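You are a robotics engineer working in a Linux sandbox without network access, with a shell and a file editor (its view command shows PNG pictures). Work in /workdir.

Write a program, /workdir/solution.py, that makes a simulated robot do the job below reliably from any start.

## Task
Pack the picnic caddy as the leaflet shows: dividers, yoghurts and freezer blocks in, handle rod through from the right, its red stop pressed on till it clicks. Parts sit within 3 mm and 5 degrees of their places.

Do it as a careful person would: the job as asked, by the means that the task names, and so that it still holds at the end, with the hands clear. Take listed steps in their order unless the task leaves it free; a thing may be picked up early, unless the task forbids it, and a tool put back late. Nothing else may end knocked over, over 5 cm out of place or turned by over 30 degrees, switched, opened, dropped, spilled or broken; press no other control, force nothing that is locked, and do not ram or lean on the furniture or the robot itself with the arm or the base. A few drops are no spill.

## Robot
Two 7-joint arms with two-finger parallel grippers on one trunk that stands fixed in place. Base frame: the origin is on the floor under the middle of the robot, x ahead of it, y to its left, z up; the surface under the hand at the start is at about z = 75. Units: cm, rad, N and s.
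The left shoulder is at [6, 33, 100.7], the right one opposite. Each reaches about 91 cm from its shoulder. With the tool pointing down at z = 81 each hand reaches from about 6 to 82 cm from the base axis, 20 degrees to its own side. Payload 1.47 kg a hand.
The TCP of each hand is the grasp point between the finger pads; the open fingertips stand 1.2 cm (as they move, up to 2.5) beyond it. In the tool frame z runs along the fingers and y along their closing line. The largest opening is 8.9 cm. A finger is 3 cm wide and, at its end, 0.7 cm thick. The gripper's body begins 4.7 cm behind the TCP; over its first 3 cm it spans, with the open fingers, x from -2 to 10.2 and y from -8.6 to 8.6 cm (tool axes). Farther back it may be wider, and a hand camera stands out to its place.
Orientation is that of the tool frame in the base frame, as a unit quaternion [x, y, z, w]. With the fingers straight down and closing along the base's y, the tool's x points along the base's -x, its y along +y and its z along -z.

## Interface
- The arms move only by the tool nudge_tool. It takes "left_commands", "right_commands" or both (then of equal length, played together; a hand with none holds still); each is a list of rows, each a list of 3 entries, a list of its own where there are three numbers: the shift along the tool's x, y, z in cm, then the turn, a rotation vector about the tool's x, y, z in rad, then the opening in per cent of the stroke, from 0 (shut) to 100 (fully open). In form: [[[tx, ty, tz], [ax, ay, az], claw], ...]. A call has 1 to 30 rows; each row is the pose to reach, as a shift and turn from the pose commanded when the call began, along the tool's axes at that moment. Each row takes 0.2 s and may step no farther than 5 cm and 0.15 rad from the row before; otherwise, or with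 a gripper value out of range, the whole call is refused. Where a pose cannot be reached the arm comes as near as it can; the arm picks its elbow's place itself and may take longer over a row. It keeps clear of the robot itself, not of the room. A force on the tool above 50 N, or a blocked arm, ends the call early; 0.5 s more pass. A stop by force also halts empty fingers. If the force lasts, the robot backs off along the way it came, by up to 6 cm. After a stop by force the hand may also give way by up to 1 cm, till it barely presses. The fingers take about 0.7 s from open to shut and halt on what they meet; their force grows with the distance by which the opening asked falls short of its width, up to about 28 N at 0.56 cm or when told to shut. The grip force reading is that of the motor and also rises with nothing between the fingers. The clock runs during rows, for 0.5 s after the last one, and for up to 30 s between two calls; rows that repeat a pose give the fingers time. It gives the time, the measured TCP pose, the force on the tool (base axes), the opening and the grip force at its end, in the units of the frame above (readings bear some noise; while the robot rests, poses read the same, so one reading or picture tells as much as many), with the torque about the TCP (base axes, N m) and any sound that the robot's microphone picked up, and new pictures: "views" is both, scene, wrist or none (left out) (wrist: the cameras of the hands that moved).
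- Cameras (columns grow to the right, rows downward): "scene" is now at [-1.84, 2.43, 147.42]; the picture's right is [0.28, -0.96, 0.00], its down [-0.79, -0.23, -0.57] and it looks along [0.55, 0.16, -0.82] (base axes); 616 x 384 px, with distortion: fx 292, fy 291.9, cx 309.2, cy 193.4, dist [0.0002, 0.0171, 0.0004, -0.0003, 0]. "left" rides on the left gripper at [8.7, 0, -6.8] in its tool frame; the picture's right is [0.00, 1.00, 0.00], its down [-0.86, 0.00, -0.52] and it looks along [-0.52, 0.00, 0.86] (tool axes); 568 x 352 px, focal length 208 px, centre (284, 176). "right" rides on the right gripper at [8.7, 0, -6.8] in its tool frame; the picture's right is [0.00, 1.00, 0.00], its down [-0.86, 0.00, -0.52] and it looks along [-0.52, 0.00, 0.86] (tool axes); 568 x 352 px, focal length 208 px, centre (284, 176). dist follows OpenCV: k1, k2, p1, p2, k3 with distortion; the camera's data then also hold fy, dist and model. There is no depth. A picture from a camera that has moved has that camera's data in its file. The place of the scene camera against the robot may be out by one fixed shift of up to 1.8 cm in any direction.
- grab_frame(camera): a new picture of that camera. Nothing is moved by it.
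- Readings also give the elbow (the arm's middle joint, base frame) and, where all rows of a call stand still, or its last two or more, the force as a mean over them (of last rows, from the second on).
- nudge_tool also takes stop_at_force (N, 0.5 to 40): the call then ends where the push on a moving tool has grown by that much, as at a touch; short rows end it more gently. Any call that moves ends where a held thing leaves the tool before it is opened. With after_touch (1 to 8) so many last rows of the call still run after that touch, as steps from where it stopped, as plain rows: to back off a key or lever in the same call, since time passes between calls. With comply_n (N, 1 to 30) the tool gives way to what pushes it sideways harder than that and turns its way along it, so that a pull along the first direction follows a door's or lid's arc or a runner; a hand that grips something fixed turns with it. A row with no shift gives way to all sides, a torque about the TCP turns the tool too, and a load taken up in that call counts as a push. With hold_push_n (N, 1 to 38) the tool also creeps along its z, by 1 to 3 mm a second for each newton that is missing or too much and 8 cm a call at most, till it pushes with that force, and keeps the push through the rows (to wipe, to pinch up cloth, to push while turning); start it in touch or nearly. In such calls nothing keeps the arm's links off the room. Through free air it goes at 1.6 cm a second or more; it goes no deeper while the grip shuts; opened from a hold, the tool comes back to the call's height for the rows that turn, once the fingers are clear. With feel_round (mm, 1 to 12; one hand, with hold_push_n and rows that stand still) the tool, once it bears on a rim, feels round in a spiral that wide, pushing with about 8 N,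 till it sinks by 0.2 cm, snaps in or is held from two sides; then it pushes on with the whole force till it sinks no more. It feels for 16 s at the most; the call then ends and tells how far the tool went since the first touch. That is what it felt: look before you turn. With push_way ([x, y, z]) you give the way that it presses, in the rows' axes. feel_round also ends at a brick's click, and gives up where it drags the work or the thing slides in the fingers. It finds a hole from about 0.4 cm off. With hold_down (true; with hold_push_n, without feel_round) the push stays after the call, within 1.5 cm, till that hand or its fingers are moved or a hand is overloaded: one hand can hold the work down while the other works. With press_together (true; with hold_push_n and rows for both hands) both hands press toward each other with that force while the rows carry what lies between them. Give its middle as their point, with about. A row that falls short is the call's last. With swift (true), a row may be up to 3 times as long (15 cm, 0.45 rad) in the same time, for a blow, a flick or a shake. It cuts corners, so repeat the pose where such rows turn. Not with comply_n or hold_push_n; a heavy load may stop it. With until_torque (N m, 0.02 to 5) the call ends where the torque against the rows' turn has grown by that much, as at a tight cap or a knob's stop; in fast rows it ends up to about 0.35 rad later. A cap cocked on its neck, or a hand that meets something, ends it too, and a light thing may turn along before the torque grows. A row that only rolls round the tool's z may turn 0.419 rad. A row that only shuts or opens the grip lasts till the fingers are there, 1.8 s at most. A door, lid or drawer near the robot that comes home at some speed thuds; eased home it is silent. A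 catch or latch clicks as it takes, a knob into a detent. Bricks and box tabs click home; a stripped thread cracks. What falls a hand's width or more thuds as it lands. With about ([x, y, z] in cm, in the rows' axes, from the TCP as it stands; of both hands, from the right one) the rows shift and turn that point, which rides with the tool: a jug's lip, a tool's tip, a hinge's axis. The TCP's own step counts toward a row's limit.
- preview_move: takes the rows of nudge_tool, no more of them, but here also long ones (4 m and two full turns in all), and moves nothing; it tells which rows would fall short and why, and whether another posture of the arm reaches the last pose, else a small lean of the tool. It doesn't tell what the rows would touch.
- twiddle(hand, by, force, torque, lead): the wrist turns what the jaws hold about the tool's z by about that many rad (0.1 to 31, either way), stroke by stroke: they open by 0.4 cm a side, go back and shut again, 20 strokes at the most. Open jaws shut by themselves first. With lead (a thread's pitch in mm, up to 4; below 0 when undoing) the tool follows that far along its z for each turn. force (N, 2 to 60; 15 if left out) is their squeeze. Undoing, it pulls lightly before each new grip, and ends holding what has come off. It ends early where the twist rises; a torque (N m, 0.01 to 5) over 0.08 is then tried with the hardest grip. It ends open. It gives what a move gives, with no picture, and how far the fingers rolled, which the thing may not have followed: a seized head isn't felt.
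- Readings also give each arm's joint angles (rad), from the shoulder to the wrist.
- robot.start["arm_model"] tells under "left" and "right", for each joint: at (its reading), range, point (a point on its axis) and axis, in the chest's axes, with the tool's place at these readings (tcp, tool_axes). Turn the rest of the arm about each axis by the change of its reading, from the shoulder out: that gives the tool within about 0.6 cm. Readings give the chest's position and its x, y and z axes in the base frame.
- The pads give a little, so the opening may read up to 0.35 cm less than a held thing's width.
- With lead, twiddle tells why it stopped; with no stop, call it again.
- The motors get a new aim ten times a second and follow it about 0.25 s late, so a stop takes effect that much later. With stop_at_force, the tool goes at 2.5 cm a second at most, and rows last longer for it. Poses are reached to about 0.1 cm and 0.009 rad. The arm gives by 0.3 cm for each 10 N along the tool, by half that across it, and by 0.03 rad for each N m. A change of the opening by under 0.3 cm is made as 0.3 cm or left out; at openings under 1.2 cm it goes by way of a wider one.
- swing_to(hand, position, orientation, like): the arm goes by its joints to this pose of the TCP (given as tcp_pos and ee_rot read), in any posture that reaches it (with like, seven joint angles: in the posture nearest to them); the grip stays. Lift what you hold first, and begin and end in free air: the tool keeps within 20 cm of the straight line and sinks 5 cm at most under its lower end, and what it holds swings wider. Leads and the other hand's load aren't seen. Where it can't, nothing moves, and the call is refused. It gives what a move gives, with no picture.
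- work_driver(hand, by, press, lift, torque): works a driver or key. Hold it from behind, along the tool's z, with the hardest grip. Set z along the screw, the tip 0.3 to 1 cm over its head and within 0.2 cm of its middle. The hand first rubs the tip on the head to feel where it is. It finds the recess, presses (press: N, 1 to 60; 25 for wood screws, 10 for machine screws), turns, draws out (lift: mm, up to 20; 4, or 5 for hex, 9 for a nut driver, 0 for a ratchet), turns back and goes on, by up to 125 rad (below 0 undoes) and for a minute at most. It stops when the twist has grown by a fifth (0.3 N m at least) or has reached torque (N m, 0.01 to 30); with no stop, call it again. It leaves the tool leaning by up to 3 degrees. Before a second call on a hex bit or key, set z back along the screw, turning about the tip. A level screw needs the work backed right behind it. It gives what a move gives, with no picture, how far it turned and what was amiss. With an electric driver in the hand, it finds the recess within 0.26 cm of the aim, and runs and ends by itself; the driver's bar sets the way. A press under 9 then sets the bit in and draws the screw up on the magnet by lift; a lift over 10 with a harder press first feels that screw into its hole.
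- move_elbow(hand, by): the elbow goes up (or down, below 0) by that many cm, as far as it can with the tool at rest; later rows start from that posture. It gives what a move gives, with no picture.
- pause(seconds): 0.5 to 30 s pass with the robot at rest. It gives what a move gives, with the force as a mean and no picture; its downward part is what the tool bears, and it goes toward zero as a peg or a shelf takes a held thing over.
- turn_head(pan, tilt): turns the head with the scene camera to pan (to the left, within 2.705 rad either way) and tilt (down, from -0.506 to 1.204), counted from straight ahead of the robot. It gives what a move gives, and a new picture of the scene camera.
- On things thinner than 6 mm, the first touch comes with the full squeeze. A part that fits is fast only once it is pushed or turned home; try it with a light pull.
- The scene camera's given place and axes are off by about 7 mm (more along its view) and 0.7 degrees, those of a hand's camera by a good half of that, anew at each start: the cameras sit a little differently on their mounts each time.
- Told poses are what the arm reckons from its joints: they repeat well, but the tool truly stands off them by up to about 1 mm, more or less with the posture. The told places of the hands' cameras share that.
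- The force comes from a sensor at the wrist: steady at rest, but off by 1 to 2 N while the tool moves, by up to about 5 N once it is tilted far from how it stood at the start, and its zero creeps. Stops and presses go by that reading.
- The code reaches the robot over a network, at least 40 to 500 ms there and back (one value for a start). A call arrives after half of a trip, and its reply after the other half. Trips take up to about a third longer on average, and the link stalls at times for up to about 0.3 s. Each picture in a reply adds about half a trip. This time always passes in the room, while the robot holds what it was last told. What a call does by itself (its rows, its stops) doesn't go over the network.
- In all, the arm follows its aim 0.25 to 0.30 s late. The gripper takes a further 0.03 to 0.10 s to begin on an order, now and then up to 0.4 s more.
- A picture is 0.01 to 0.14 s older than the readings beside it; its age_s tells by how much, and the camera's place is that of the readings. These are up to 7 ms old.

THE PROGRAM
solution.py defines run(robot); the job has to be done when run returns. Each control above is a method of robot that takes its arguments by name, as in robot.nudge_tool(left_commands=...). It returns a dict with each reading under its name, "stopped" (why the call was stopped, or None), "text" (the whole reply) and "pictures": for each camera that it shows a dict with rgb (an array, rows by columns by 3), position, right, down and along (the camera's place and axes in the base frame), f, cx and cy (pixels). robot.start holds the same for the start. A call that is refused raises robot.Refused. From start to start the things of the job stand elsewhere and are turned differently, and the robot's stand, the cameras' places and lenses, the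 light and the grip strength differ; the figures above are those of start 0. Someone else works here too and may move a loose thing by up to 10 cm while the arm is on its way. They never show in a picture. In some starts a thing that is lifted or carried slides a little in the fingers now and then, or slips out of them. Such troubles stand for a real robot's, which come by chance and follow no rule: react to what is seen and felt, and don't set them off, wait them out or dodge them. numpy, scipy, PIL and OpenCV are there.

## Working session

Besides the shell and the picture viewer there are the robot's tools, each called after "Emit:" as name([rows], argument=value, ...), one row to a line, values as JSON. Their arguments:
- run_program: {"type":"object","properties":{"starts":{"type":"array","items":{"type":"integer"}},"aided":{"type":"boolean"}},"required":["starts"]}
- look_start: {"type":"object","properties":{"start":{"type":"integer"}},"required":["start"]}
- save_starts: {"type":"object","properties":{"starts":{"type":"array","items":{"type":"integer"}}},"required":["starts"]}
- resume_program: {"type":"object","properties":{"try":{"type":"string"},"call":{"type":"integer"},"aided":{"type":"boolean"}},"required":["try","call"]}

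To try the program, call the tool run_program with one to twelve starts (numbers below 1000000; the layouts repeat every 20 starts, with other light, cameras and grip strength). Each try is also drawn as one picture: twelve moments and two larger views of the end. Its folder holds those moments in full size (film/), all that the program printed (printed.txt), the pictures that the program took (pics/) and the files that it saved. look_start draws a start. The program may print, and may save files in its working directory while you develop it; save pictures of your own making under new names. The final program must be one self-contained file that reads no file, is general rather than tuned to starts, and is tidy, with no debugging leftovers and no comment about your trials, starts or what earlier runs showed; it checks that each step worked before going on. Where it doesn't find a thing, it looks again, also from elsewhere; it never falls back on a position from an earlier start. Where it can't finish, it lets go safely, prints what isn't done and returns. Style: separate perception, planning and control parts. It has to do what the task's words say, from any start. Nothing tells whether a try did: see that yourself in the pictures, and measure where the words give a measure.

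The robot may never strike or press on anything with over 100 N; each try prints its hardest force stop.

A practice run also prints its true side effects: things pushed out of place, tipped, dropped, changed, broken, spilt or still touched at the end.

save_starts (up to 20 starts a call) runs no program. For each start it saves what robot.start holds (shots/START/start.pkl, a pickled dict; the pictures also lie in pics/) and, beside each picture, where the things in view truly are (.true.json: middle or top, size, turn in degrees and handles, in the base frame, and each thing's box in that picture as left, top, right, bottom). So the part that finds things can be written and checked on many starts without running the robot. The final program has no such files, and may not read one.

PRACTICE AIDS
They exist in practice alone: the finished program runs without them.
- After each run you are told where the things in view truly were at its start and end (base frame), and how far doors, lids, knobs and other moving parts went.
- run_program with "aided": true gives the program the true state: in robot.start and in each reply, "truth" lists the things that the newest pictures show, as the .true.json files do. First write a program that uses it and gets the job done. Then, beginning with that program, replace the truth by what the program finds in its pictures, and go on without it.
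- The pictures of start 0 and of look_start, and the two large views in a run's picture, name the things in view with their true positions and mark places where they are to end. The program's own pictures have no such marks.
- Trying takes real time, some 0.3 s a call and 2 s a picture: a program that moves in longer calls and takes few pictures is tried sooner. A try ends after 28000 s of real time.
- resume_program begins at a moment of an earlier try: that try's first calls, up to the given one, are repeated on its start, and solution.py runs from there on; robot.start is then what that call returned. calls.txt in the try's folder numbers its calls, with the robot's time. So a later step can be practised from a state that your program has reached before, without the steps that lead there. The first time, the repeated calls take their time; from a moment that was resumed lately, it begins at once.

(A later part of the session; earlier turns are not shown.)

```bash
cd /workdir; cat src/d_find.py
```

```text
# ======================================================================================
# Perception: finding things by their colour and shape
# ======================================================================================

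YAW_STEPS = {'tray': 3, 'caddy': 5, 'short divider': 6, 'long divider': 3, 'rod': 2.5}
ON_A_TRAY = ('freezer block', 'grape yoghurt', 'orange yoghurt', 'short divider')
UPSIDE_DOWN = turn(X, 180)
RESTING = spreads(0.6, 0.6, 0.04, 0.2, 0.2, 4)
PROPPED = spreads(0.6, 0.6, 0.6, 4, 4, 4)
LIKELY, PLAIN = 1.25, 1.9


def pixel_grid(view):
    return np.stack(np.meshgrid(*map(np.arange, view.size)), -1)


def balance_white(view):
    """Take the camera's colour cast from the commonest bright colour at the table's level."""
    spots = view.on_level(pixel_grid(view)[::3, ::3], TABLE_TOP)
    colours = view.rgb[::3, ::3][(np.abs(spots[..., :2] - [42, 15]) < [20, 50]).all(-1)].astype('f4') + 1
    if len(colours) < 200:
        return
    colours = colours[colours.sum(1) >= np.quantile(colours.sum(1), 0.4)]
    casts, clipped = np.log((colours + 12) / (colours[:, 1:2] + 12)), colours.max(1) > 250
    seeds = casts[::1 + len(casts) // 150]
    distances = np.linalg.norm(seeds[:, None] - casts, axis=2)
    votes = np.exp(-0.5 * (distances / 0.025) ** 2) @ (colours.mean(1) ** 2 * np.where(clipped, 0.2, 1))
    white = np.argmax(votes * np.exp(-0.5 * (np.linalg.norm(seeds, axis=1) / 0.28) ** 2))
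    colours = colours[(distances[white] < 0.08) & ~clipped]
    if len(colours) > 30:
        view.mount.gains = np.median(colours.mean(1, keepdims=True) / colours, axis=0)


def free_range(view, kind, known):
    """For each pixel, how far it sees before a known body; 0 on the arms, and on bodies with the kind's colour."""
    ranges, eye = np.full(view.rgb.shape[:2], 500, 'f4'), view.camera[:3, 3]
    things = [(*arm, True) for arm in view.arms]
    things += [(body.shape, body.at(view.tools), body.kind == kind) for body in known if body.kind != 'tray']
    for solids, frame, masked in things:
        own = np.full_like(ranges, 500)
        pieces = [apply(frame, corners) for corners in solids.corners]
        for reach, points in sorted(((np.linalg.norm(p - eye, axis=1).max(), p) for p in pieces), key=lambda p: -p[0]):
            if (apply(inverse(view.camera), points)[:, 2] > 0.5).all():
                cv2.fillConvexPoly(own, cv2.convexHull(view.project(points)[0].round().astype(np.int32)), reach)
        covered = own < 500
        if masked or view.likeness(kind)[covered].sum() > 0.12 * covered.sum():
            own[covered] = 0
        ranges = np.minimum(ranges, own)
    for cover in ON_A_TRAY if kind == 'tray' else ():
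        ranges[view.likeness(cover) > 0.5] = 0
    return cv2.erode(ranges, np.ones((3, 3)))


class Evidence:
    """How much the views speak for a kind of thing at points in space; 0.2 where they don't see."""

    def __init__(self, kind, views, known):
        self.kind = kind
        self.layers = [(view, np.dstack([view.likeness(kind), free_range(view, kind, known)])) for view in views]

    def __call__(self, points):
        like, seen = 0.005, 0.025
        for view, image in self.layers:
            pixels, inside = view.project(points)
            colour, free = np.moveaxis(sample(image, pixels, cv2.INTER_NEAREST), -1, 0)
            distance = np.linalg.norm(points - view.camera[:3, 3], axis=-1)
            weight = inside * (distance < free) * (30 / distance) ** 2
            like, seen = like + weight * colour, seen + weight
        return like / seen

    def score(self, frame):
        points, weights = probes(SHAPES[self.kind], frame)
        return float(self(points[None])[0] @ weights)


def attitudes(kind, fallen):
    """The ways, up to a half turn, in which a kind of thing stands or lies."""
    if kind == 'rod' or fallen:
        tipped = turn(X if 'divider' in kind else Y, 90)
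        return [turn(Z, yaw) @ tipped for yaw in np.arange(0, 180, YAW_STEPS.get(kind, 12))]
    if kind == 'freezer block':
        return [turn(Z, yaw) for yaw in range(0, 90, 10)]
    return [turn(Z, yaw) for yaw in np.arange(0, 180, YAW_STEPS.get(kind, 180))]


@lru_cache(None)
def filling(shape, count):
    """Points inside a shape. They crowd toward its ends, which alone tell where it lies along its length."""
    points = shape.low + (shape.high - shape.low) * np.random.default_rng(0).beta(0.6, 0.6, (8000, 3))
    return points[shape.depth(points) < 0][:count]


def probes(shape, frame, cell=0.4):
    """Points inside a shape at a pose and just beside it, with the weights that make a score of their colour."""
    inside = filling(shape, round(400 * cell ** 1.5 + 50))
    beside, random = inside.copy(), np.random.default_rng(0)
    axes = np.argsort(np.abs(frame[2, :3]))
    for index, point in enumerate(beside):
        axis, side = axes[index % 2], index % 4 // 2 * 2 - 1
        point[axis] = side * (shape.high[axis] + random.uniform(1, 3.5) * cell)
    return apply(frame, np.vstack([inside, beside])), np.repeat([1, -0.7], len(inside)) / len(inside)


def at_rest(shape, attitude):
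    """The pose in which a shape that is turned so rests on the level 0."""
    return moved(attitude, -apply(attitude, np.vstack(shape.corners))[:, 2].min() * Z)


def candidates(evidence, area, count, fallen=False, floor=TABLE_TOP):
    """The likeliest poses, with their scores, at rest on a floor within an area that is given by its corners."""
    kind = evidence.kind
    shape, cell = SHAPES[kind], 0.8 if kind in ('tray', 'caddy') else 0.4
    rim = int(np.linalg.norm(np.maximum(-shape.low, shape.high)[:2 if kind == 'tray' else 3]) / cell) + 8
    xs, ys = (np.arange(low - rim * cell, high + rim * cell, cell) for low, high in zip(*area))
    grid = np.stack(np.meshgrid(xs, ys, [floor], indexing='ij'), -1)[:, :, 0]

    @lru_cache(None)
    def level(height):
        return evidence(grid + (TRAY_FLOOR + height * cell) * Z)

    def score_map(frame):
        points, weights = probes(shape, frame, cell)
        return sum(weight * level(k)[rim + i:len(xs) - rim + i, rim + j:len(ys) - rim + j]
                   for (i, j, k), weight in zip(np.round(points / cell).astype(int), weights))

    frames = [at_rest(shape, attitude) for attitude in attitudes(kind, fallen)]
    scores = np.array([score_map(frame) for frame in frames])
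    best = scores.max(0)
    peaks = np.argwhere((best >= cv2.dilate(best, np.ones((7, 7)))) & (best > max(0.15, 0.4 * best.max())))
    peaks = sorted(peaks, key=lambda peak: -best[tuple(peak)])[:count]
    return [(float(best[i, j]), moved(frames[scores[:, i, j].argmax()], grid[rim + i, rim + j])) for i, j in peaks]


def leaning(evidence, frame):
    """The score and the pose, near a given one and at any slant, that has a shape most in its colour."""
    random, points = np.random.default_rng(0), filling(SHAPES[evidence.kind], 120) @ frame[:3, :3].T
    mean, spread = np.zeros(6), np.diag(spreads(1.2, 1.2, 1.5, 20, 20, 12) ** 2)
    for _ in range(20):
        draws = random.multivariate_normal(mean, spread, 200)
        placed = points @ Rotation.from_rotvec(-draws[:, 3:]).as_matrix() + (frame[:3, 3] + draws[:, :3])[:, None]
        scores = (evidence(placed) * (placed[..., 2] > TABLE_TOP)).mean(1) - 0.03 * (draws[:, 3:] ** 2).sum(1)
        best = draws[np.argsort(-scores)[:30]]
        mean, spread = best.mean(0), 0.6 * np.cov(best.T) + 0.4 * spread
    return float(scores.max()), pose(frame[:3, 3] + mean[:3], rotation(mean[3:]) @ frame[:3, :3])


def floor_under(frame, known):
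    """The height of the tray or the table under a pose."""
    on_tray = any((np.abs(apply(inverse(body.pose), frame[:3, 3])) < body.shape.high)[:2].all()
                  for body in known if body.kind == 'tray')
    return TABLE_TOP + TRAY_FLOOR * on_tray


def overlap(body, others):
    """Whether a body takes up room that one of the others has."""
    points = apply(body.at(), filling(body.shape, 150))
    return any(np.mean(other.shape.depth(apply(inverse(other.at()), points)) < 0) > 0.06
               for other in others if other.kind != 'tray' and not holder(other))


def variants(kind, frame):
    """Poses that the colour alone hardly tells from a given one."""
    frames = [frame]
    if kind == 'freezer block':
        frames += [frame @ turn(Z, 30), frame @ turn(Z, -30)]
    if kind == 'rod':
        frames += [moved(frame, ROD_CRADLE * Z)]
    if kind in ('rod', 'stop') or frame[2, 2] < 0.7:
        frames += [frame @ UPSIDE_DOWN for frame in frames]
    return frames


def hollowness(views, body, known):
    """How plainly the views show the dark hole in the stop's open end; below 0 if it isn't there."""
    points = apply(body.pose, np.vstack([ring(radius, body.shape.low[2], 8) for radius in (0.2, 0.8)]))
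    total, weight = 0.0, 0.2
    for view in views:
        pixels, inside = view.project(points)
        if inside.all() and not hidden(view, points, known).any():
            middle, rim = sample(view.colours[..., 0], pixels.reshape(2, 8, 2)).mean(1)
            facing = max(0.0, unit((body.pose - view.camera)[:3, 3]) @ body.pose[:3, 2] - 0.2)
            total, weight = total + facing * np.clip(0.9 - middle / (rim + 1), -0.2, 0.2), weight + facing
    return float(total / weight)


def best_fit(kind, frame, views, known, spread):
    """The body that fits the views best, of those at about a pose."""
    bodies = [Body(kind, variant) for variant in variants(kind, frame)]
    near = sorted(views, key=lambda view: -fame(view, bodies[0]))[:4]
    for body in bodies:
        fit(near, {body: spread}, known, reaches=(8, 5, 3, 2))
        if 0.4 < body.support < AMPLE_SUPPORT and ('divider' in kind or not stands(body.origin)):
            try_around(near, body, body.origin if spread is PROPPED else body.pose, known, spread, 0.0)
        if not stands(body.pose):
            fit(near, {body: PROPPED}, known)
            lowest = min(apply(body.pose, body.shape.skeleton), key=lambda point: point[2])
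            sunk = floor_under(pose(lowest), known) - lowest[2]
            if sunk > 0.2:
                body.pose = moved(body.pose, sunk * Z)
                fit(near, {body: RESTING}, known)
        body.hollow = hollowness(views, body, known) if kind == 'stop' else 0.0
    return max(bodies, key=merit)


def choose(evidence, bodies, known, count, least):
    """The best of some fitted bodies that are clear of each other, and are seen at least so clearly."""
    totals = [merit(body) + evidence.score(body.pose) for body in bodies]
    found = []
    for index in np.argsort(totals)[::-1]:
        if totals[index] > least and len(found) < count and not overlap(bodies[index], known + found):
            found.append(bodies[index])
    return found


def grounded(frame, known):
    """A pose that was found at the table's level, raised onto the tray if it lies over one."""
    return moved(frame, (floor_under(frame, known) - TABLE_TOP) * Z)


def find(kind, views, area, known, count, floors, credible):
    """Up to count further credible bodies of a kind that rest in the usual way within an area.

    Unless those are plain to see, bodies that lie or lean anyhow on the floors compete with them;
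    floors pairs areas with their heights.
    """
    def fitted(frames, spread):
        return [body for body in (best_fit(kind, frame, views, known, spread) for frame in frames) if credible(body)]

    evidence = Evidence(kind, views, known)
    bodies = fitted([grounded(frame, known) for _, frame in candidates(evidence, area, count + 3)], RESTING)
    if len(choose(evidence, bodies, known, count, PLAIN)) < count:
        seeds = [seed for (area, floor), fallen in product(floors, (False, True))
                 for seed in candidates(evidence, area, count + 1, fallen, floor)]
        frames = [grounded(frame, known) for frame in best_of(seeds, count + 3)]
        slanted = best_of([leaning(evidence, frame) for frame in frames], count + 1)
        bodies += fitted(frames[:count + 1] + slanted, PROPPED)
    return choose(evidence, bodies, known, count, LIKELY)


def best_of(scored, count):
    return [frame for _, frame in sorted(scored, key=lambda pair: -pair[0])[:count]]


def fame(view, body):
    """How large and how whole a view would show a body."""
    frame = body.at(view.tools)
    inside = view.project(apply(frame, body.shape.skeleton))[1]
    return inside.mean() / np.linalg.norm(frame[:3, 3] - view.camera[:3, 3])


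def near_by(views, body):
    """Whether any of the views is near enough to judge a part."""
    return max(fame(view, body) for view in views) > 1 / 48


def stands(frame):
    return abs(frame[2, 2]) > 0.97
```

```bash
cd /workdir; cat src/d_table.py
```

```text
# ======================================================================================
# Perception: the state of the table
# ======================================================================================

REACHABLE = ((22, -70), (72, 70))
TABLE_FRONT = 13
HELD = spreads(0.15, 0.1, 0.15, 0.6, 1.5, 0.6)
SEATED = spreads(0.04, 0.04, 0.02, 0.2, 0.2, 0.3)
THREADED = spreads(0.6, 0.04, 0.02, 0.2, 0.2, 0.2)


def label_score(views, frame, bodies):
    """How much the front wall of a caddy at this pose looks like the label; 0.2 where it isn't seen."""
    points = apply(frame, box(np.linspace(-3.5, 3.5, 8), (-CADDY_HALF_WIDTH - 0.1,), np.linspace(2.3, 3.8, 4)))
    total, weight = 0.2 * 0.05, 0.05
    for view in views:
        pixels, inside = view.project(points)
        toward = view.camera[:3, 3] - points
        area = np.maximum(0, unit(toward) @ -frame[:3, 1] - 0.15) * 30 ** 2 / (toward ** 2).sum(1)
        area *= inside & ~hidden(view, points, bodies)
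        total += np.mean(area * sample(view.likeness('label'), pixels[None])[0])
        weight += np.mean(area)
    return total / weight


def aim_roughly(view, bodies):
    """Turn a camera on its mount till known bodies fall on their colours."""
    slides = np.stack(np.meshgrid(*[np.arange(-24, 25)] * 2), -1).reshape(-1, 1, 2)
    pixels = {body: view.project(apply(body.at(), filling(body.shape, 100)))[0] for body in bodies}
    scores = sum(sample(view.likeness(body.kind), pixels[body] + slides).mean(1) for body in bodies)
    across, down = slides[scores.argmax(), 0] / view.focal
    view.mount.error = view.mount.error @ pose(matrix=rotation((down, -across, 0)))


def misfit(kind, frame, place):
    """How far a pose is off a part's place, in units of the 3 mm and 5 degrees that are allowed."""
    offset = inverse(place) @ frame
    angle = angle_between(offset[:3, 2], Z)
    if 'divider' in kind or kind == 'freezer block':
        angle = np.hypot(angle, wrap(yaw_of(offset), 180 if 'divider' in kind else 90))
    return float(max(np.linalg.norm(offset[:3, 3]) / 0.3, angle / 5))


def slide(body, before):
    """How far either end of a body lies from where it was with another pose."""
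    ends = [body.shape.low * Z, body.shape.high * Z]
    return float(np.abs(apply(before, ends) - apply(body.pose, ends)).max())


def in_grooves(kind, frame):
    """The place of a divider that stands so near to it that it has to be in those grooves; else None."""
    return next((place for other, place in DIVIDERS
                 if other == kind and misfit(kind, frame, place) < 3 and abs(frame[2, 3] - place[2, 3]) < 0.3), None)


def play(body):
    """How far a body may be from where it is thought to be."""
    if body.carrier in HANDS:
        return HELD
    if body.carrier and body.kind == 'rod' and misfit('rod', body.pose, ROD_HOME) < 4:
        return THREADED
    return SEATED if body.carrier and in_grooves(body.kind, body.pose) is not None else RESTING


class Table:
    """What the pictures have shown of the two trays, the caddy and the parts."""

    def __init__(self):
        self.mounts = {hand: Mount(spreads(0.4, 0.4, 0.5, 0.6, 0.6, 0.6)) for hand in HANDS}
        self.mounts['scene'] = Mount(spreads(1.2, 1.2, 1.2, 0.8, 0.8, 0.8))
        self.trays, self.caddy, self.parts = [], None, []
        self.known, self.clues, self.failed_grips = False, [], []

    @property
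    def bodies(self):
        return [*self.trays, *filter(None, [self.caddy]), *self.parts]

    @property
    def frame(self):
        """On the table midway between the trays, with x toward the right one and y to the back."""
        left, right = (tray.pose[:3, 3] for tray in self.trays)
        return flat(*(left + right)[:2] / 2, TABLE_TOP, np.degrees(np.arctan2(*(right - left)[1::-1])))

    @property
    def half_gap(self):
        return gap(*(tray.pose for tray in self.trays))[0] / 2 - SHAPES['tray'].high[0]

    def area(self, beyond, front, back):
        """Corners of the area that reaches so far beyond the trays' inner edges, and around their middles."""
        half = self.half_gap + beyond
        corners = apply(self.frame, box((-half, half), (-front, back), (0,)))[:, :2]
        return corners.min(0), corners.max(0)

    def obstacles(self, *apart_from):
        """The resting bodies, and the room kept for the leaflet and whatever else stands at the back."""
        fixtures = [Body('backdrop', self.frame), Body('clips', self.trays[0].pose)]
        return [body for body in self.bodies if body not in apart_from and not holder(body)] + fixtures

    def of_kind(self, kind):
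        return [part for part in self.parts if part.kind == kind]

    def missing(self):
        return [kind for kind, count in COUNTS.items() if len(self.of_kind(kind)) < count]

    def packed(self):
        return [part for part in self.parts if part.carrier is self.caddy]

    def held_by(self, hand):
        return next((body for body in self.bodies if body.carrier == hand), None)

    def seated(self, kind, place, limit):
        """The part of a kind that sits at a place in the caddy, within a limit of misfit."""
        return next((part for part in self.of_kind(kind)
                     if part.carrier is self.caddy and misfit(kind, part.pose, place) < limit), None)

    def spare(self, kind):
        """The parts of a kind that are neither held nor in one of their places."""
        placed = [self.seated(kind, place, 1 if 'divider' in kind else 4) for other, place in PLACES if other == kind]
        return [part for part in self.of_kind(kind) if part not in placed and not holder(part)]

    def rest(self, part, frame):
        """Note that a body rests at a pose in the base frame; in the caddy it moves with that."""
        if part is self.caddy:
            part.pose, part.carrier = flat(*frame[:2, 3], TABLE_TOP, yaw_of(frame)), None
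            return
        local = inverse(self.caddy.pose) @ frame
        reach = CADDY_HALF_LENGTH + ROD_END * (local[2, 3] > 12)
        inside = (np.abs(local[:2, 3]) < [reach, CADDY_HALF_WIDTH]).all()
        place = in_grooves(part.kind, local)
        part.pose, part.carrier = (local if place is None else place, self.caddy) if inside else (frame, None)

    def forget(self, part, tools):
        self.parts.remove(part)
        self.clues.append(part.at(tools)[:3, 3])

    def sketch(self, views):
        """Roughly place the trays, and the caddy between them."""
        frames = [frame for _, frame in candidates(Evidence('tray', views, []), REACHABLE, 6)]
        frames = frames[:1] + [frame for frame in frames if gap(frame, frames[0])[0] > 40][:1]
        if len(frames) < 2:
            raise Trouble('the two trays were not found')
        self.trays = [Body('tray', pose(frame[:3, 3], frame @ turn(Z, 180 * (frame[1, 0] > 0))))
                      for frame in sorted(frames, key=lambda frame: -frame[1, 3])]
        self.caddy = Body('caddy', self.spot_caddy(views))

    def spot_caddy(self, views):
        others = [part for part in self.parts if part.carrier is not self.caddy]
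        found = candidates(Evidence('caddy', views, others), self.area(0, 8, 17), 1)
        if not found:
            raise Trouble('the caddy was not found')
        return found[0][1]

    def calibrate(self, views, scene):
        """From views all round: find everything, and with it how each camera sits on its mount."""
        mounts = [self.mounts[hand] for hand in HANDS]
        self.parts = []
        self.sketch(views + [scene])
        fit(views, {body: RESTING for body in self.bodies}, [], mounts, (12, 8, 6, 4, 3, 2))
        for _ in range(2):
            self.add_missing(views)
            fit(views, {body: RESTING if stands(body.pose) else PROPPED for body in [self.caddy, *self.parts]},
                self.trays, mounts, (4, 3, 2, 1.5))
        if self.caddy.support < LEAST_SUPPORT:
            raise Trouble('the caddy was not seen clearly')
        aim_roughly(scene, self.bodies)
        fit([scene], {body: SEATED for body in self.bodies}, [], [scene.mount], (5, 4, 3, 2, 2))
        self.read_label(views + [scene])
        self.known = True

    def read_label(self, views):
        """Tell the empty caddy's front from its back."""
        self.caddy.pose = max((self.caddy.pose, self.caddy.pose @ turn(Z, 180)),
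                              key=lambda frame: label_score(views, frame, self.bodies))

    def add_packed(self, views):
        """Find missing parts that are in their places in the caddy."""
        for kind, place in PLACES:
            if kind in self.missing() and not self.seated(kind, place, 4):
                part = best_fit(kind, self.caddy.pose @ place, views, self.bodies, RESTING)
                there = misfit(kind, inverse(self.caddy.pose) @ part.pose, place) < 4
                if there and part.shown and part.support > CLEAR_SUPPORT and near_by(views, part):
                    self.parts.append(part)
                    self.rest(part, self.squared(part))

    def add_missing(self, views, fallen=False):
        """Find parts that are missing: those that rest in the usual way, and if asked those that have fallen."""
        corners = apply(self.caddy.pose, self.caddy.shape.skeleton)[:, :2]
        floors = [(self.area(37, TABLE_FRONT, 19), TABLE_TOP)]
        floors += [((corners.min(0), corners.max(0)), TABLE_TOP + level) for level in (5.1, 10.1)]
        for kind in self.missing():
            count = COUNTS[kind] - len(self.of_kind(kind))
            for part in find(kind, views, self.area(37, TABLE_FRONT, 17), self.bodies, count, floors * fallen,
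                             lambda body: near_by(views, body) and self.bears(body)):
                self.parts.append(part)
                self.rest(part, self.squared(part))

    def bears(self, body):
        """Whether a body would be on the table or on something else, rather than in the air."""
        points = apply(body.pose, body.shape.skeleton)
        gaps = [other.shape.depth(apply(inverse(other.at()), points)).min() for other in self.obstacles()]
        over_the_table = (inverse(self.frame) @ body.pose)[1, 3] > -TABLE_FRONT
        return over_the_table and min(points[:, 2].min() - TABLE_TOP, *gaps) < 0.9

    def squared(self, part):
        """A part's pose with a set spin: for a standing yoghurt or block nearest to the trays', for the rod x down."""
        if part.kind == 'rod':
            return spun(part.pose, -Z)
        if part.kind not in dict(ITEMS) or not stands(part.pose):
            return part.pose
        off = yaw_of(part.pose) - yaw_of(self.trays[1].pose)
        return part.pose @ turn(Z, wrap(off, 90) - off if part.kind == 'freezer block' else -off)

    def confirm(self, views, *bodies):
        """Follow bodies that are about where they were thought to be; gives those that aren't.

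        One that seems to have moved has to be seen more clearly.
        """
        free = {body: play(body) for body in bodies}
        if self.caddy in bodies:
            free = {**dict.fromkeys(self.packed(), SEATED), **free}
        before = {body: body.pose for body in free}
        fit(views, free, self.bodies, reaches=(4, 3, 2, 1.5))
        for body in bodies:
            boxed_in = body.carrier is self.caddy and body.kind != 'rod'
            enough = CLEAR_SUPPORT if boxed_in else AMPLE_SUPPORT
            if body.shown and body.support < enough and free[body] is not SEATED:
                others = [other for other in self.bodies if other is not body]
                try_around(views, body, before[body], others, play(body), 0.1)
        astray = [body for body in bodies
                  if body.support < (CLEAR_SUPPORT if gap(before[body], body.pose)[0] > 1 else LEAST_SUPPORT)]
        for body in set(bodies) - set(astray):
            body.doubts = 0
        for body in free:
            if body in astray or free[body] is SEATED:
                body.pose = before[body]
        return astray

    def track(self, views, *bodies):
        astray = self.confirm(views, *bodies)
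        for body in astray:
            body.doubts += 1
        if astray:
            raise Trouble(f'the {astray[0].kind} is not where it was')

    def review(self, views, from_above=False):
        """Check all that the views show: follow the caddy wherever it went, forget parts that are gone.

        Items in their compartments are judged only from above, unless they are in doubt.
        """
        if self.confirm(views, self.caddy) and self.caddy.shown:
            frame = self.spot_caddy(views)
            self.caddy.pose = min((frame, frame @ turn(Z, 180)), key=lambda option: gap(option, self.caddy.pose)[1])
            self.confirm(views, self.caddy)
        for part in [part for part in self.parts if part.doubts and not part.carrier]:
            self.forget(part, None)
        settled = [] if from_above else [self.seated(kind, place, 4) for kind, place in ITEMS]
        resting = [part for part in self.parts if not holder(part) and near_by(views, part)
                   and (part.doubts or play(part) is not SEATED and part not in settled)]
        for part in self.confirm(views, *resting):
            if part.shown:
                self.forget(part, None)
```

```bash
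cd /workdir; cat src/e_plan.py
```

```text
# ======================================================================================
# Planning: reach, clearance and paths
# ======================================================================================

SHOULDERS = {'left': np.array([6, 33, 100.7]), 'right': np.array([6, -33, 100.7])}
SIDES = {'left': 1, 'right': -1}
OTHER = {'left': 'right', 'right': 'left'}
UPPER_ARM, FOREARM, FOREARM_BEND, WRIST_OFFSET, WRIST_LENGTH = 29.8, 35.1, 0.222, 7.6, 24.7
EASY_STRETCH, LONGEST_STRETCH = 58.0, 63.3
TABLE_HALF_LENGTH = 62
TOOL_DOWN = pose(matrix=np.diag([-1.0, 1, -1]))


def pointing(position, yaw, pitch=0.0):
    """A tool pose that points down; its camera looks toward yaw, raised by pitch."""
    return shift(*position) @ turn(Z, yaw) @ turn(Y, -pitch) @ TOOL_DOWN


def lean_and_yaw(tool):
    lean = unit(np.cross(-Z, tool[:3, 2])) * np.radians(angle_between(-Z, tool[:3, 2]))
    return lean, yaw_of(rotation(-lean) @ (tool @ TOOL_DOWN)[:3, :3])


def posture(hand, tool):
    """The wrist, the elbow and the last joint's angle, with the elbow on top."""
    along, shoulder = tool[:3, 2], SHOULDERS[hand]
    wrist = flange = tool[:3, 3] - WRIST_LENGTH * along - shoulder
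    for _ in range(4):
        span, normal = np.linalg.norm(wrist), unit(np.cross(Z, wrist))
        cosine = (span ** 2 + FOREARM ** 2 - UPPER_ARM ** 2) / (2 * span * FOREARM)
        from_elbow = rotation(normal * np.arccos(np.clip(cosine, -1, 1))) @ unit(wrist)
        hinge = np.cross(rotation(normal * FOREARM_BEND) @ from_elbow, along)
        hinge = unit(np.sign(hinge @ normal) * hinge + 0.3 * (normal - (normal @ along) * along))
        wrist = flange - WRIST_OFFSET * np.cross(along, hinge)
    roll = SIDES[hand] * np.degrees(np.arctan2(hinge @ tool[:3, 0], -hinge @ tool[:3, 1]))
    return shoulder + wrist, shoulder + wrist - FOREARM * from_elbow, float(roll)


def stretch(hand, tool):
    return float(np.linalg.norm(posture(hand, tool)[0] - SHOULDERS[hand]))


def strain(hand, tool):
    """0 where the arm holds this pose with ease, 1 at the limit of what it should be asked."""
    wrist, _, roll = posture(hand, tool)
    span, overhang = np.linalg.norm(wrist - SHOULDERS[hand]), np.linalg.norm((wrist - SHOULDERS[hand])[:2])
    return max(0.0, (span - EASY_STRETCH) / (LONGEST_STRETCH - EASY_STRETCH), (26 - span) / 10, (14 - overhang) / 10,
               (abs(roll) - 125) / 35)


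def bearing(hand, spot):
    return float(np.degrees(np.arctan2(*(np.asarray(spot) - SHOULDERS[hand])[1::-1])))


def nearer_hand(spot):
    return min(HANDS, key=lambda hand: np.linalg.norm(spot - SHOULDERS[hand]))


def within_reach(hand, tool):
    """The pose, drawn in toward the shoulder as far as the arm needs."""
    inward = unit((SHOULDERS[hand] - tool[:3, 3]) * [1, 1, 0])
    options = [moved(tool, way * inward) for way in range(0, 40, 2)]
    return next((option for option in options if strain(hand, option) < 0.75), tool)


def raised(hand, tool, most):
    """The pose, raised by as much as the arm reaches, up to a limit."""
    options = [moved(tool, rise * Z) for rise in np.arange(most, 0, -2)]
    return next((option for option in options if stretch(hand, option) < LONGEST_STRETCH - 1.5), tool)


def parking_pose(table, hand, aside):
    """A pose over a hand's own side; where the table ends, it goes back toward the robot instead."""
    x, y, _ = table.trays[HANDS.index(hand)].pose[:3, 3]
    spot = np.array([np.clip(x, 40, 48), SIDES[hand] * max(abs(y) + 8, 35 + aside), TABLE_TOP + 29])
    beyond = max(0.0, abs(apply(inverse(table.frame), spot)[0]) - TABLE_HALF_LENGTH)
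    spot -= [min(beyond, 10), SIDES[hand] * beyond, 0]
    return pointing(spot, bearing(hand, spot) + SIDES[hand] * 120)


def limbs(hand, tool, opening, elbow=None):
    """Balls, as rows of x, y, z and radius, that enclose a gripper and its forearm."""
    wrist, planned_elbow, _ = posture(hand, tool)
    elbow = planned_elbow if elbow is None else elbow
    balls = [(8.5, 0, -7.7, 2.9), (4.5, 0, -10, 2), (-1, 0, -10, 5), (0, 0, -17, 5), (0, 0, -WRIST_LENGTH, 5.5)]
    for side in (-1, 1):
        balls += [(0, side * (opening / 2 + 0.3), 0.5, 2.2), (0, side * (2.6 + 0.33 * opening), -5.5, 3.2)]
    balls = np.array(balls)
    balls[:, :3] = apply(tool, balls[:, :3])
    return np.vstack([balls, np.c_[np.linspace(wrist, elbow, 6), np.full(6, 6.0)]])


def as_balls(points):
    return np.c_[points, np.zeros(len(points))]


def gap_between(balls, others):
    distances = np.linalg.norm(balls[:, None, :3] - others[:, :3], axis=2)
    return float((distances - balls[:, 3:] - others[:, 3]).min())


def extent(hand, tools, opening, bodies):
    """Points in the tool frame of a gripper and of whatever it holds."""
    held = [apply(inverse(tools[hand]) @ body.at(tools), body.shape.skeleton)
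            for body in bodies if holder(body) == hand]
    return np.vstack([gripper_shape(round(opening, 1)).skeleton, *held])


def separation(a, b, relative, limit):
    """The gap between two shapes, counted up to a limit; relative is the first one's pose in the other's frame."""
    least = limit
    for shape, other, transform in ((a, b, relative), (b, a, inverse(relative))):
        points = apply(transform, shape.skeleton)
        points = points[((points > other.low - limit) & (points < other.high + limit)).all(1)]
        if len(points):
            least = min(least, float(other.depth(points).min()))
    return least


def clearance(shape, frame, obstacles, limit=1.5):
    """The gap between a shape at a pose and some resting bodies, counted up to a limit."""
    return min(separation(shape, body.shape, inverse(body.at()) @ frame, limit) for body in obstacles)


def upward(tool):
    """The most nearly upward direction in which the pads can slide off what lies between them."""
    return unit(Z - tool[2, 1] * tool[:3, 1])


def room_for(tool, opening, obstacles):
    """The gripper's least gap from the obstacles and the table, on its way down to a pose."""
    shape = gripper_shape(round(opening, 1))
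    above_table = apply(tool, shape.skeleton)[:, 2].min() - TABLE_TOP
    gaps = [clearance(shape, moved(tool, rise * upward(tool)), obstacles) for rise in (0, 1.5, 3.5, 6, 9, 12)]
    return min(above_table, *gaps)


class Skyline:
    """The height that a hand and its load have to keep over each spot of the table."""

    CELL, CORNER, SIZE = 0.5, np.array([-20.0, -110.0]), (280, 440)
    SIDEWAYS, ABOVE = 2.0, 1.8
    LEAST = TABLE_TOP + 10.3  # a yoghurt may have been put anywhere

    def __init__(self, obstacles):
        solids = [apply(body.at(), corners) for body in obstacles for corners in body.shape.corners]
        heights = np.zeros(self.SIZE, 'f4')
        for corners in sorted(solids, key=lambda corners: corners[:, 2].max()):
            outline = cv2.convexHull(self.cells(corners)[:, ::-1].astype(np.int32))
            cv2.fillConvexPoly(heights, outline, float(corners[:, 2].max()))
        width = 2 * round(self.SIDEWAYS / self.CELL) + 1
        disc = cv2.getStructuringElement(cv2.MORPH_ELLIPSE, (width, width))
        self.heights = np.maximum(cv2.dilate(heights, disc), self.LEAST) + self.ABOVE

    def cells(self, points):
        cells = np.round((np.asarray(points)[..., :2] - self.CORNER) / self.CELL).astype(int)
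        return np.clip(cells, 0, np.array(self.SIZE) - 1)

    def over(self, frame, points):
        """A frame, raised by as much as some points in it need to be clear."""
        points = apply(frame, points)
        return moved(frame, max(0.0, (self.heights[tuple(self.cells(points).T)] - points[:, 2]).max()) * Z)


def line(start, goal, step, turning=None):
    """Poses from one to another; turning is roughly the change of yaw, if it isn't the least."""
    (lean0, yaw0), (lean1, yaw1) = lean_and_yaw(start), lean_and_yaw(goal)
    sweep = wrap(yaw1 - yaw0) if turning is None else turning + wrap(yaw1 - yaw0 - turning)
    way = goal[:3, 3] - start[:3, 3]
    count = max(np.linalg.norm(way) / step, (np.radians(abs(sweep)) + np.linalg.norm(lean1 - lean0)) / 0.135)
    return [pose(start[:3, 3] + t * way, rotation(lean0 + t * (lean1 - lean0))) @ turn(Z, yaw0 + t * sweep) @ TOOL_DOWN
            for t in np.linspace(0, 1, max(1, int(np.ceil(count))) + 1)[1:]]


def flight(start, goal, turning, points, skyline, bulge, step=4.0):
    """Poses from start to goal: straight up, across above the skyline, and straight down.

    The way across is bent by the bulge.
    """
    across = [start] + line(start, goal, 2.0, turning)
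    across = [moved(frame, bulge * np.sin(phase)) for frame, phase in zip(across, np.linspace(0, np.pi, len(across)))]
    heights = np.array([skyline.over(frame, points)[2, 3] for frame in across])
    for _ in heights:
        heights[1:-1] = np.maximum(heights[1:-1], np.maximum(heights[2:], heights[:-2]) - 2.0)
    heights = np.minimum(np.maximum.accumulate(heights), np.maximum.accumulate(heights[::-1])[::-1])
    across = [moved(frame, (height - frame[2, 3]) * Z) for frame, height in zip(across, heights)]
    corners = [across[0], across[0], *across[1:], across[-1], goal]
    poses = [start]
    for corner in corners:
        poses += line(poses[-1], corner, step)
    return thinned(poses, step)


def thinned(poses, step):
    """Drop poses that the rows can skip; a repeated pose stays, as a rest at a corner."""
    result = [poses[0]]
    for here, after in zip(poses[1:], poses[2:]):
        distance, angle = gap(result[-1], after)
        if distance > step + 0.2 or angle > 7.8 or min(gap(here, after)[0], gap(here, result[-1])[0]) < 1e-6:
            result.append(here)
    return result[1:] + [poses[-1]]


def outlooks(eye, target):
    """Tool poses, each with a cost, whose camera sits near the eye and has the target below the fingers."""
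    ahead = np.array([-np.sin(0.42), 0, np.cos(0.42)])
    for swing, scale, rise in product((0, 12, -12, 30, -30), (1, 1.25, 0.8), (0, 5)):
        sight = apply(turn(Z, swing), target - eye) * scale - rise * Z
        for twist in (0, 20, -20, 40, -40, 60, -60):
            tool = pointing((0, 0, 0), np.degrees(np.arctan2(sight[1], sight[0])) + twist,
                            angle_between(-Z, sight) - np.degrees(0.42))
            aim = tool[:3, :3] @ ahead
            tool = turn(unit(np.cross(aim, sight)), max(0.0, angle_between(aim, sight) - 15)) @ tool
            cost = abs(twist) / 100 + abs(swing) / 60 + abs(scale - 1) + rise / 25
            yield cost, moved(tool, target - sight - apply(tool, CAMERA_PLACE))
```

```bash
cd /workdir; cat src/e_ways.py
```

```text
# ======================================================================================
# Planning: grips
# ======================================================================================

Way = namedtuple('Way', 'hand part grip opening')
AWKWARD, TOO_HARD = 5.0, 10.0
LEAST_OPENING = 1.25
SLANTS = (-12, 12, -24, 24)
ELBOW_ROOM = 37


def spins(kind):
    """The turns about its upright that leave a part the same."""
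    return range(0, 360, 180 if 'divider' in kind else 90 if kind == 'freezer block' else 10)


def all_round(kind, options):
    return [(cost, turn(Z, yaw) @ grip) for cost, grip in options for yaw in spins(kind)]


def top_grips(kind, pitches):
    """Tool poses in the frame of a divider, yoghurt or block that take it by its top, as it goes in.

    Each has a cost, which is higher where it is shallow, off the middle or slanted.
    """
    if 'divider' in kind:
        heights = (0, -0.7), (0.6, 0.5)
        offsets = [(0, 0), (1, -2.2), (1, 2.2)] if 'short' in kind else [(0, -2.84), (0, 2.84)]
    elif kind == 'freezer block':
        heights, offsets = ((0, 1.0), (0.6, 2.0), (0.9, 2.7)), [(0, 0)]
    else:
        heights, offsets = ((0, 1.8), (0.4, 2.6), (0.9, 3.5)), [(0, 0), (0.2, -0.6), (0.2, 0.6)]
    back = shift(z=1 - fingertip(WIDTHS[kind]))
    grips = [(shallow + aside + abs(pitch) / 30, pointing((offset, 0, height + 1), 0, pitch) @ back)
             for pitch, (shallow, height), (aside, offset) in product(pitches, heights, offsets)]
    if kind == 'freezer block' and 0 in pitches:
        grips.append((3.0, pointing((0, 0, CAP_FOOT + 0.2 + fingertip(CAP_WIDTH)), 0)))
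    return grips


def side_grips(kind):
    """Grips, with their costs, for a fallen part: they leave its top to the other hand, or let the stop be tipped."""
    if 'divider' in kind:
        stations = list(zip((0, 0.4, 0.6, 0.7), (3.9, 2.0, 1.0, 0) if 'short' in kind else (2.84, 8.5, 6.0, 0)))
        depths = (0, 1.2), (0.4, 0.6), (1.6, 0.15)
        tilts = [(tilt, DIVIDER_HEIGHT / 2 * np.sin(np.radians(abs(tilt)))) for tilt in range(-36, 37, 12)]
        frames = [(shallow + aside + abs(tilt) / 25, shift(side * x) @ turn(X, 90 + tilt) @ shift(z=-depth - dip))
                  for (aside, x), side, (tilt, dip), (shallow, depth) in product(stations, (-1, 1), tilts, depths)]
        frames += [(1, shift(side * (SHAPES[kind].high[0] - inset), 0, 1.2) @ turn(Y, side * 50) @ shift(z=-0.8))
                   for side, inset in product((-1, 1), (0.6, 1.5))]
    elif kind == 'stop':
        frames = [(1, turn(Y, pitch) @ shift(z=-0.25)) for pitch in (0, 25, 65, 90, 115, 155, 180)]
        frames += [(0, shift(-0.18, 0, -0.33) @ turn(Y, 128))]
    else:
        frames = [(shallow + abs(z + 0.8) / 3 + abs(pitch - 90) / 100, shift(z=z) @ turn(Y, pitch) @ shift(z=-depth))
                  for z, pitch, (shallow, depth) in product((-0.8, -2.2, 1.0), (90, 115, 140), ((0, 1.5), (0.5, 0.7)))]
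    frames = [(cost + 1, frame @ TOOL_DOWN @ turn(Z, roll)) for cost, frame in frames for roll in (0, 180)]
    return [(cost, frame @ shift(z=-fingertip(width(kind, frame)))) for cost, frame in frames]


def rod_grip(hand, along, depth=1.2, pitch=0):
    fingertips = turn(Y, -90) @ pointing((along, 0, 0), 180 * (hand == 'right'), pitch)
    return fingertips @ shift(z=depth - fingertip(WIDTHS['rod']))


def rod_grips(hand, stations):
    """Grips on the rod at stations along it, the first of them the best; the wrist may lean to its own side."""
    return [(0.3 * index + cost, rod_grip(hand, along, depth, pitch)) for index, along in enumerate(stations)
            for cost, depth, pitch in ((0, 1.2, 0), (0.8, 0.55, 0), (0.5, 0.8, 16))]


def stop_grips():
    """Grips that leave the stop's open end free: slanted for one that stands, square for one that lies."""
    square = pointing((fingertip(WIDTHS['stop']) - 0.85, 0, 0.9), 0, -90)
    return all_round('stop', [(0, pointing((0.74, 0, 2.4), 0, -45)), (1, square)])


def any_grips(kind):
    """For each hand, the grips that will do to lift a part."""
    if kind == 'rod':
        return {hand: rod_grips(hand, (0.5, -3, 4)) for hand in HANDS}
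    grips = side_grips(kind) + top_grips(kind, () if kind == 'stop' else (0, -24, 24))
    return dict.fromkeys(HANDS, all_round(kind, grips))


def width(kind, grip):
    """How wide a part is between the pads; a divider may be taken across its edges, and a block by its cap."""
    if 'divider' in kind and abs(grip[2, 1]) > 0.5:
        return np.abs(grip[1:3, 1]) @ (DIVIDER_THICKNESS, DIVIDER_HEIGHT)
    by_the_cap = kind == 'freezer block' and apply(grip, fingertip(CAP_WIDTH) * Z)[2] > CAP_FOOT
    return CAP_WIDTH if by_the_cap else WIDTHS[kind]


def release_opening(kind, grip):
    return max(LEAST_OPENING, width(kind, grip) + 0.45)


def overreach(way, tools, out):
    """How far the fingers of a grip lie beyond the part's near side, seen from a direction."""
    pads = apply(way.grip, np.vstack(gripper_corners(way.opening)[:2]))
    points = way.part.shape.skeleton
    points = points[np.abs(apply(inverse(way.grip), points)[:, 0]) < 4]
    out = out @ way.part.at(tools)[:3, :3]
    return float((points @ out).max() - (pads @ out).min())


def effort(hand, tool, rise):
    """The cost of reaching a pose and the one that far above it; the other arm's side costs extra."""
    most = max(strain(hand, tool), strain(hand, moved(tool, rise * Z)))
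    return most + TOO_HARD * (most > 1) + max(0.0, -SIDES[hand] * tool[1, 3] - 10) / 40


def tightness(room):
    return 2 * max(0.0, 0.6 - room) + 4 * (room < 0) + 6 * (room < -0.3) + 2 * TOO_HARD * (room < -0.6)


def approach(table, part, grip):
    """The cost of the room round a grip, and the opening to come down with.

    Nothing else may get between the fingers, and a grip that has failed costs more.
    """
    tool, shut, options = part.at() @ grip, width(part.kind, grip), []
    for cost, margin in ((0, 1.7), (0.3, 1.0), (0.6, 0.6)):
        opening = max(LEAST_OPENING, shut + margin)
        options.append((cost + tightness(room_for(tool, opening, table.obstacles(part))), opening))
        if options[-1][0] < cost + 0.3:
            break
    cost, opening = min(options)
    others = [other for other in table.obstacles(part) if other in table.parts and other.carrier is None]
    trapped = others and clearance(gripper_shape(round(shut, 1)), tool, others) < -0.1
    tried = sum(gap(tool, failed)[0] < 1.2 and np.abs((tool * failed)[:3, :3].sum(0)).min() > 0.97
                for failed in table.failed_grips)
    return cost + 2 * TOO_HARD * bool(trapped) + 1.5 * tried, opening


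def delivery_effort(table, hand, end):
    """The cost of reaching a pose at the caddy; it is best seen with the camera over the caddy's middle."""
    outward = (end - table.caddy.pose)[:3, 3] * [1, 1, 0]
    by_a_gable = abs(outward @ table.caddy.pose[:3, 0]) > 7
    return effort(hand, end, 17 if by_a_gable else 12) + 0.1 * (1 + unit(outward) @ end[:3, 0])


def plan_pick(table, parts, targets, pitches=(0,)):
    """The cost of the best way to take one of the parts to one of the target poses, and that way."""
    kind, options = parts[0].kind, []
    for hand in HANDS:
        for cost, grip in all_round(kind, top_grips(kind, pitches)):
            picks = sorted((effort(hand, part.at() @ grip, 10), index) for index, part in enumerate(parts))
            options += [(cost + delivery_effort(table, hand, target @ grip), picks, hand, grip, target)
                        for target in targets]
    least, best = np.inf, None
    for cost, picks, hand, grip, target in sorted(options, key=lambda option: option[0] + option[1][0][0]):
        if cost + picks[0][0] >= least:
            break
        cost += tightness(room_for(target @ grip, release_opening(kind, grip), table.obstacles(*parts)))
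        for pick, index in picks:
            if cost + pick < least:
                more, opening = approach(table, parts[index], grip)
                if cost + pick + more < least:
                    least, best = cost + pick + more, Way(hand, parts[index], grip, opening)
    if least > 1.6 and pitches == (0,):
        return min((least, best), plan_pick(table, parts, targets, SLANTS), key=lambda option: option[0])
    return least, best


def cheapest(options, surcharge):
    """The least total of some (cost, option) pairs, and that option; a surcharge is worked out only as needed."""
    least, best = np.inf, None
    for cost, option in sorted(options, key=lambda pair: pair[0])[:400]:
        if cost >= least:
            break
        total = cost + surcharge(option)
        if total < least:
            least, best = total, option
    return least, best


def plan_lift(table, parts, choices):
    """The cost of the best way to take up one of the parts however it lies, and that way.

    choices maps each hand to the grips that it may use.
    """
    options = []
    for part, hand in product(parts, choices):
        for cost, grip in choices[hand]:
            tool = part.at() @ grip
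            if tool[2, 2] < -0.6:
                slant = abs(tool[2, 0]) * (part.kind != 'stop') + 3 * abs(tool[2, 1])
                options.append((cost + slant + effort(hand, tool, 12), (hand, part, grip)))
    cost, best = cheapest(options, lambda option: approach(table, *option[1:])[0])
    return cost, best and Way(*best, approach(table, *best[1:])[1])


def plan_fetch(table, parts, place):
    """The cost of the best way to take up one of the parts for a place in the caddy, and that way.

    Parts that have strayed into the caddy go first, and fallen ones last, when there is more room round them.
    """
    def rank(part):
        return part.carrier is None, part.at()[2, 2] < 0.97, floor_under(part.at(), table.trays)

    kind, plans = parts[0].kind, []
    for level in sorted(set(map(rank, parts))):
        group = [part for part in parts if rank(part) == level]
        if not level[1]:
            targets = [table.caddy.pose @ place @ turn(Z, yaw) for yaw in ((0, 180) if 'divider' in kind else (0,))]
            plans.append(plan_pick(table, group, targets))
        if level[1] or 'divider' in kind and plans[-1][0] > AWKWARD:
            plans.append(plan_lift(table, group, any_grips(kind)))
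        if plans[-1][0] < AWKWARD:
            break
    return min(plans, key=lambda plan: plan[0])


def plan_clearing(table, part):
    """The cost of the best way to lift one of a part's close neighbours, the nearest first, and that way.

    The rod and the stop, which need special grips, may be lifted themselves with any other.
    """
    plans = [(np.inf, None)]
    for other in table.parts:
        movable = part.kind in ('rod', 'stop') if other is part else not other.carrier
        room = max(0.0, clearance(part.shape, part.at(), [other], 2.5)) if movable else np.inf
        if room < 2.5:
            cost, way = plan_lift(table, [other], any_grips(other.kind))
            plans.append((cost + 2 * room, way))
    return min(plans, key=lambda plan: plan[0])


def confinement(shape, frame, obstacles):
    """How closely a shape at a pose is hemmed in; 1 for each body that it touches."""
    return sum((1 - clearance(shape, frame, [body], 6) / 6) ** 2 for body in obstacles if body.kind != 'tray')


def strokes(table, part):
    """Level strokes that would draw a fallen part more into the open: each with a cost, and how far it rolls.

    What is round rolls half as far as the fingers go, and soon gets out from under them.
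    """
    frame, obstacles = part.at(), table.obstacles(part)
    across = np.cross(Z, frame[:3, 2]) * bool(part.shape.profile)
    for yaw, length in product(yaw_of(table.caddy.pose) + np.arange(0, 360, 45), (3, 5, 9, 14, 20)):
        stroke = length * turn(Z, yaw)[:3, 0]
        rolled = stroke @ across / 2
        path = [moved(frame, share * (stroke - rolled * across)) for share in np.linspace(0, 1, 6)]
        gaps = [clearance(part.shape, moved(spot, 0.3 * Z), obstacles, 0) for spot in path]
        before, after = (confinement(part.shape, spot, obstacles) for spot in (path[0], path[-1]))
        inboard = (inverse(table.frame) @ path[-1])[1, 3] > 5 - TABLE_FRONT
        if abs(rolled) < 2.7 and min(gaps) > gaps[0] - 0.15 and after < 0.8 * before and inboard:
            yield 2 * after / before + length / 20, stroke, abs(rolled)


def touches(spot, yaw):
    """Tool poses, each with a cost, whose shut fingers touch a spot from above, with their width along a yaw."""
    for facing, (axis, slant) in product((0, 180), [(X, 0), *product((X, Y), (20, -20, 40, -40))]):
        tool = pointing((0, 0, 0), yaw + facing) @ turn(axis, slant)
        pads = apply(tool, np.vstack(gripper_corners(0)[:2]))
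        yield abs(slant) / 40, moved(tool, spot - pads[pads[:, 2] < pads[:, 2].min() + 0.01].mean(0))


def plan_drawing(table, part):
    """The cost of the best way to draw a fallen part into the open by its top: a hand, its pose and its stroke."""
    frame, obstacles = part.at(), table.obstacles(part)
    if part.carrier or stands(frame) and part.kind != 'stop':
        return np.inf, None
    plumb = frame[:3, 3] + np.outer(np.arange(0, 6, 0.1), Z)
    top = plumb[part.shape.depth(apply(inverse(frame), plumb)) < 0.1][-1]
    options = [(cost + slant + effort(hand, tool, 12), (hand, tool, stroke))
               for (cost, stroke, rolled), hand in product(strokes(table, part), HANDS)
               for slant, tool in touches(top - 0.4 * rolled * unit(stroke), np.degrees(np.arctan2(*stroke[1::-1])))
               if not slant or rolled < 0.7 * part.shape.high[0]]
    return cheapest(options, lambda option: max(tightness(room_for(moved(option[1], share * option[2]), 0, obstacles))
                                                for share in (0, 0.5, 1)))


def plan_delivery(table, hand, part, place, grip):
    """The cost of putting a part in its place with a grip, and that place, turned to suit the hand.

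    A yoghurt or block is turned only if need be.
    """
    opening, obstacles = release_opening(part.kind, grip), table.obstacles(part)
    places = [(0.7 * (yaw > 0 and 'divider' not in part.kind), place @ turn(Z, yaw)) for yaw in spins(part.kind)]
    options = [(cost + delivery_effort(table, hand, table.caddy.pose @ place @ grip), place) for cost, place in places]
    return cheapest(options, lambda place: tightness(room_for(table.caddy.pose @ place @ grip, opening, obstacles)))


def meeting_point(table):
    """Where the hands pass things to each other: over the caddy, or nearer the robot's middle."""
    y = table.caddy.pose[1, 3]
    return apply(table.caddy.pose, (2 + y - np.clip(y, -15, 15), -4, 20))


def plan_handover(table, part, place):
    """For a part that is held by its side: the cost, the pose to hold it out in, and the other hand's grip on its top.

    The hands lean apart equally, each to its own side.
    """
    giver, taker, held = part.carrier, OTHER[part.carrier], inverse(part.pose)
    giving, taking = round(width(part.kind, held) + 1.9, 1), round(WIDTHS[part.kind] + 1.9, 1)

    def meeting(grip):
        up, side = unit(-grip[:3, 2] - held[:3, 2]), SIDES[giver] * unit(grip[:3, 2] - held[:3, 2])
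        attitude = pose(matrix=np.array([np.cross(side, up), side, up]))
        frames = {swing: shift(*meeting_point(table)) @ turn(Z, swing) @ attitude for swing in (0, -25, 25, -50, 50)}
        return min(((abs(swing) / 100 + effort(giver, frame @ held, 4) + effort(taker, frame @ grip, 4), frame)
                    for swing, frame in frames.items()), key=lambda option: option[0])

    def surcharge(grip):
        room = min(separation(gripper_shape(taking), gripper_shape(giving), part.pose @ grip @ shift(z=-back), 1.5)
                   for back in (0, 2, 4))
        cost, frame = meeting(grip)
        arms = gap_between(limbs(giver, frame @ held, giving), limbs(taker, frame @ grip @ shift(z=-6.5), taking))
        return cost + tightness(room - 0.4) + tightness(arms - 1)

    options = [(cost + plan_delivery(table, taker, part, place, grip)[0], grip)
               for cost, grip in top_grips(part.kind, (0, *SLANTS))]
    cost, grip = cheapest(all_round(part.kind, options), surcharge)
    return cost, meeting(grip)[1], grip


def plan_setting_aside(table, part):
    """The cost and the pose of the best free spot for a held part, as it stood or lay, that both hands reach.

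    A spot on the right tray, or far from the table's edge, is better.
    """
    hand, held, span = part.carrier, inverse(part.pose), table.half_gap - 4
    spots = [(0.3 - y / 8, table.frame @ shift(x, y)) for y in (-8, -5, -2, 2) for x in np.linspace(-span, span, 7)]
    spots += [(0, table.trays[1].pose @ shift(x, y, TRAY_FLOOR)) for x in (-11.4, -7.6, -3.8) for y in (-4.6, 0, 4.6)]
    attitude = at_rest(part.shape, turn(Z, -yaw_of(part.origin)) @ pose(matrix=part.origin))
    options = []
    for (cost, spot), yaw in product(spots, range(0, 360, 90)):
        frame = spot @ turn(Z, yaw) @ attitude
        onward = pointing(frame[:3, 3] + 4 * Z, bearing(OTHER[hand], frame[:3, 3]) + 180)
        cost += 0.5 * (yaw > 0) + effort(hand, frame @ held, 10) + effort(OTHER[hand], onward, 10) * stands(part.origin)
        options.append((cost, frame))
    obstacles = table.obstacles()
    others = obstacles[2:] if part.kind in dict(ITEMS) and stands(part.origin) else obstacles
    return cheapest(options, lambda frame: tightness(clearance(part.shape, frame, others, 3.0) - 2.0)
                    + tightness(room_for(frame @ held, release_opening(part.kind, held), obstacles) + 0.5))


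def probing(kind):
    """Slight changes of a divider's aim, the least first: along it, and across it at either end."""
    def size(offset):
        along, a, b = offset
        return 1.2 * abs(along) + max(abs(a), abs(b)) + abs(a - b) / 2

    offsets = sorted(product((0, -0.07, 0.07), repeat=3), key=size)
    return [flat(along, (a + b) / 2, 0, np.degrees((b - a) / (2 * SHAPES[kind].high[0]))) for along, a, b in offsets]


def square_place(table):
    """Where the caddy is best worked on: label to the robot, clear of the trays and the leaflet, not too near."""
    x, y = (inverse(table.frame) @ table.caddy.pose)[:2, 3]
    slack = max(0.0, table.half_gap - CADDY_HALF_LENGTH - 2.5)
    return table.frame @ shift(np.clip(x, -slack, slack), max(np.clip(y, 3, 5), ELBOW_ROOM + 2.5 - table.frame[0, 3]))


def stands_square(table):
    here = inverse(table.frame) @ table.caddy.pose
    return (abs(yaw_of(here)) < 6 and abs(here[0, 3]) < table.half_gap - CADDY_HALF_LENGTH
            and -2 < here[1, 3] < 11.5 and table.caddy.pose[0, 3] > ELBOW_ROOM)


def plan_turn(table, goal, lift):
    """The best way to carry the caddy by a wall to a pose, and its poses on the way."""
    caddy, obstacles = table.caddy, table.obstacles(table.caddy, *table.trays)
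    here, there = (inverse(table.frame) @ frame for frame in (caddy.pose, goal))
    least = wrap(yaw_of(there) - yaw_of(here))
    options = []
    for sweep in (least, least - np.sign(least) * 360):
        pivot = np.array([0, min(there[1, 3], 6.0)]) if abs(sweep) > 25 else there[:2, 3]
        stations = np.vstack([np.linspace([*here[:2, 3], 0], [*pivot, 0], 5),
                              np.linspace([*pivot, 0], [*pivot, sweep], 2 + int(abs(sweep) / 5)),
                              np.linspace([*pivot, sweep], [*there[:2, 3], sweep], 5)])
        poses = [table.frame @ flat(x, y, lift, yaw_of(here) + yaw) for x, y, yaw in stations]
        cost = abs(sweep) / 360 + tightness(min(clearance(caddy.shape, frame, obstacles) for frame in poses[::2]))
        for hand in HANDS:
            for wall in (FRONT, BACK):
                for yaw in (0, 180):
                    grip = pointing((0, wall * (CADDY_HALF_WIDTH - WIDTHS['caddy'] / 2), WALL_TOP - 0.3), yaw)
                    reach = max(effort(hand, frame @ grip, 12) for frame in poses[::2])
                    options.append((cost + reach + 3 * bool(table.held_by(hand)), Way(hand, caddy, grip, 3.0), poses))
    return min(options, key=lambda option: option[0])
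```

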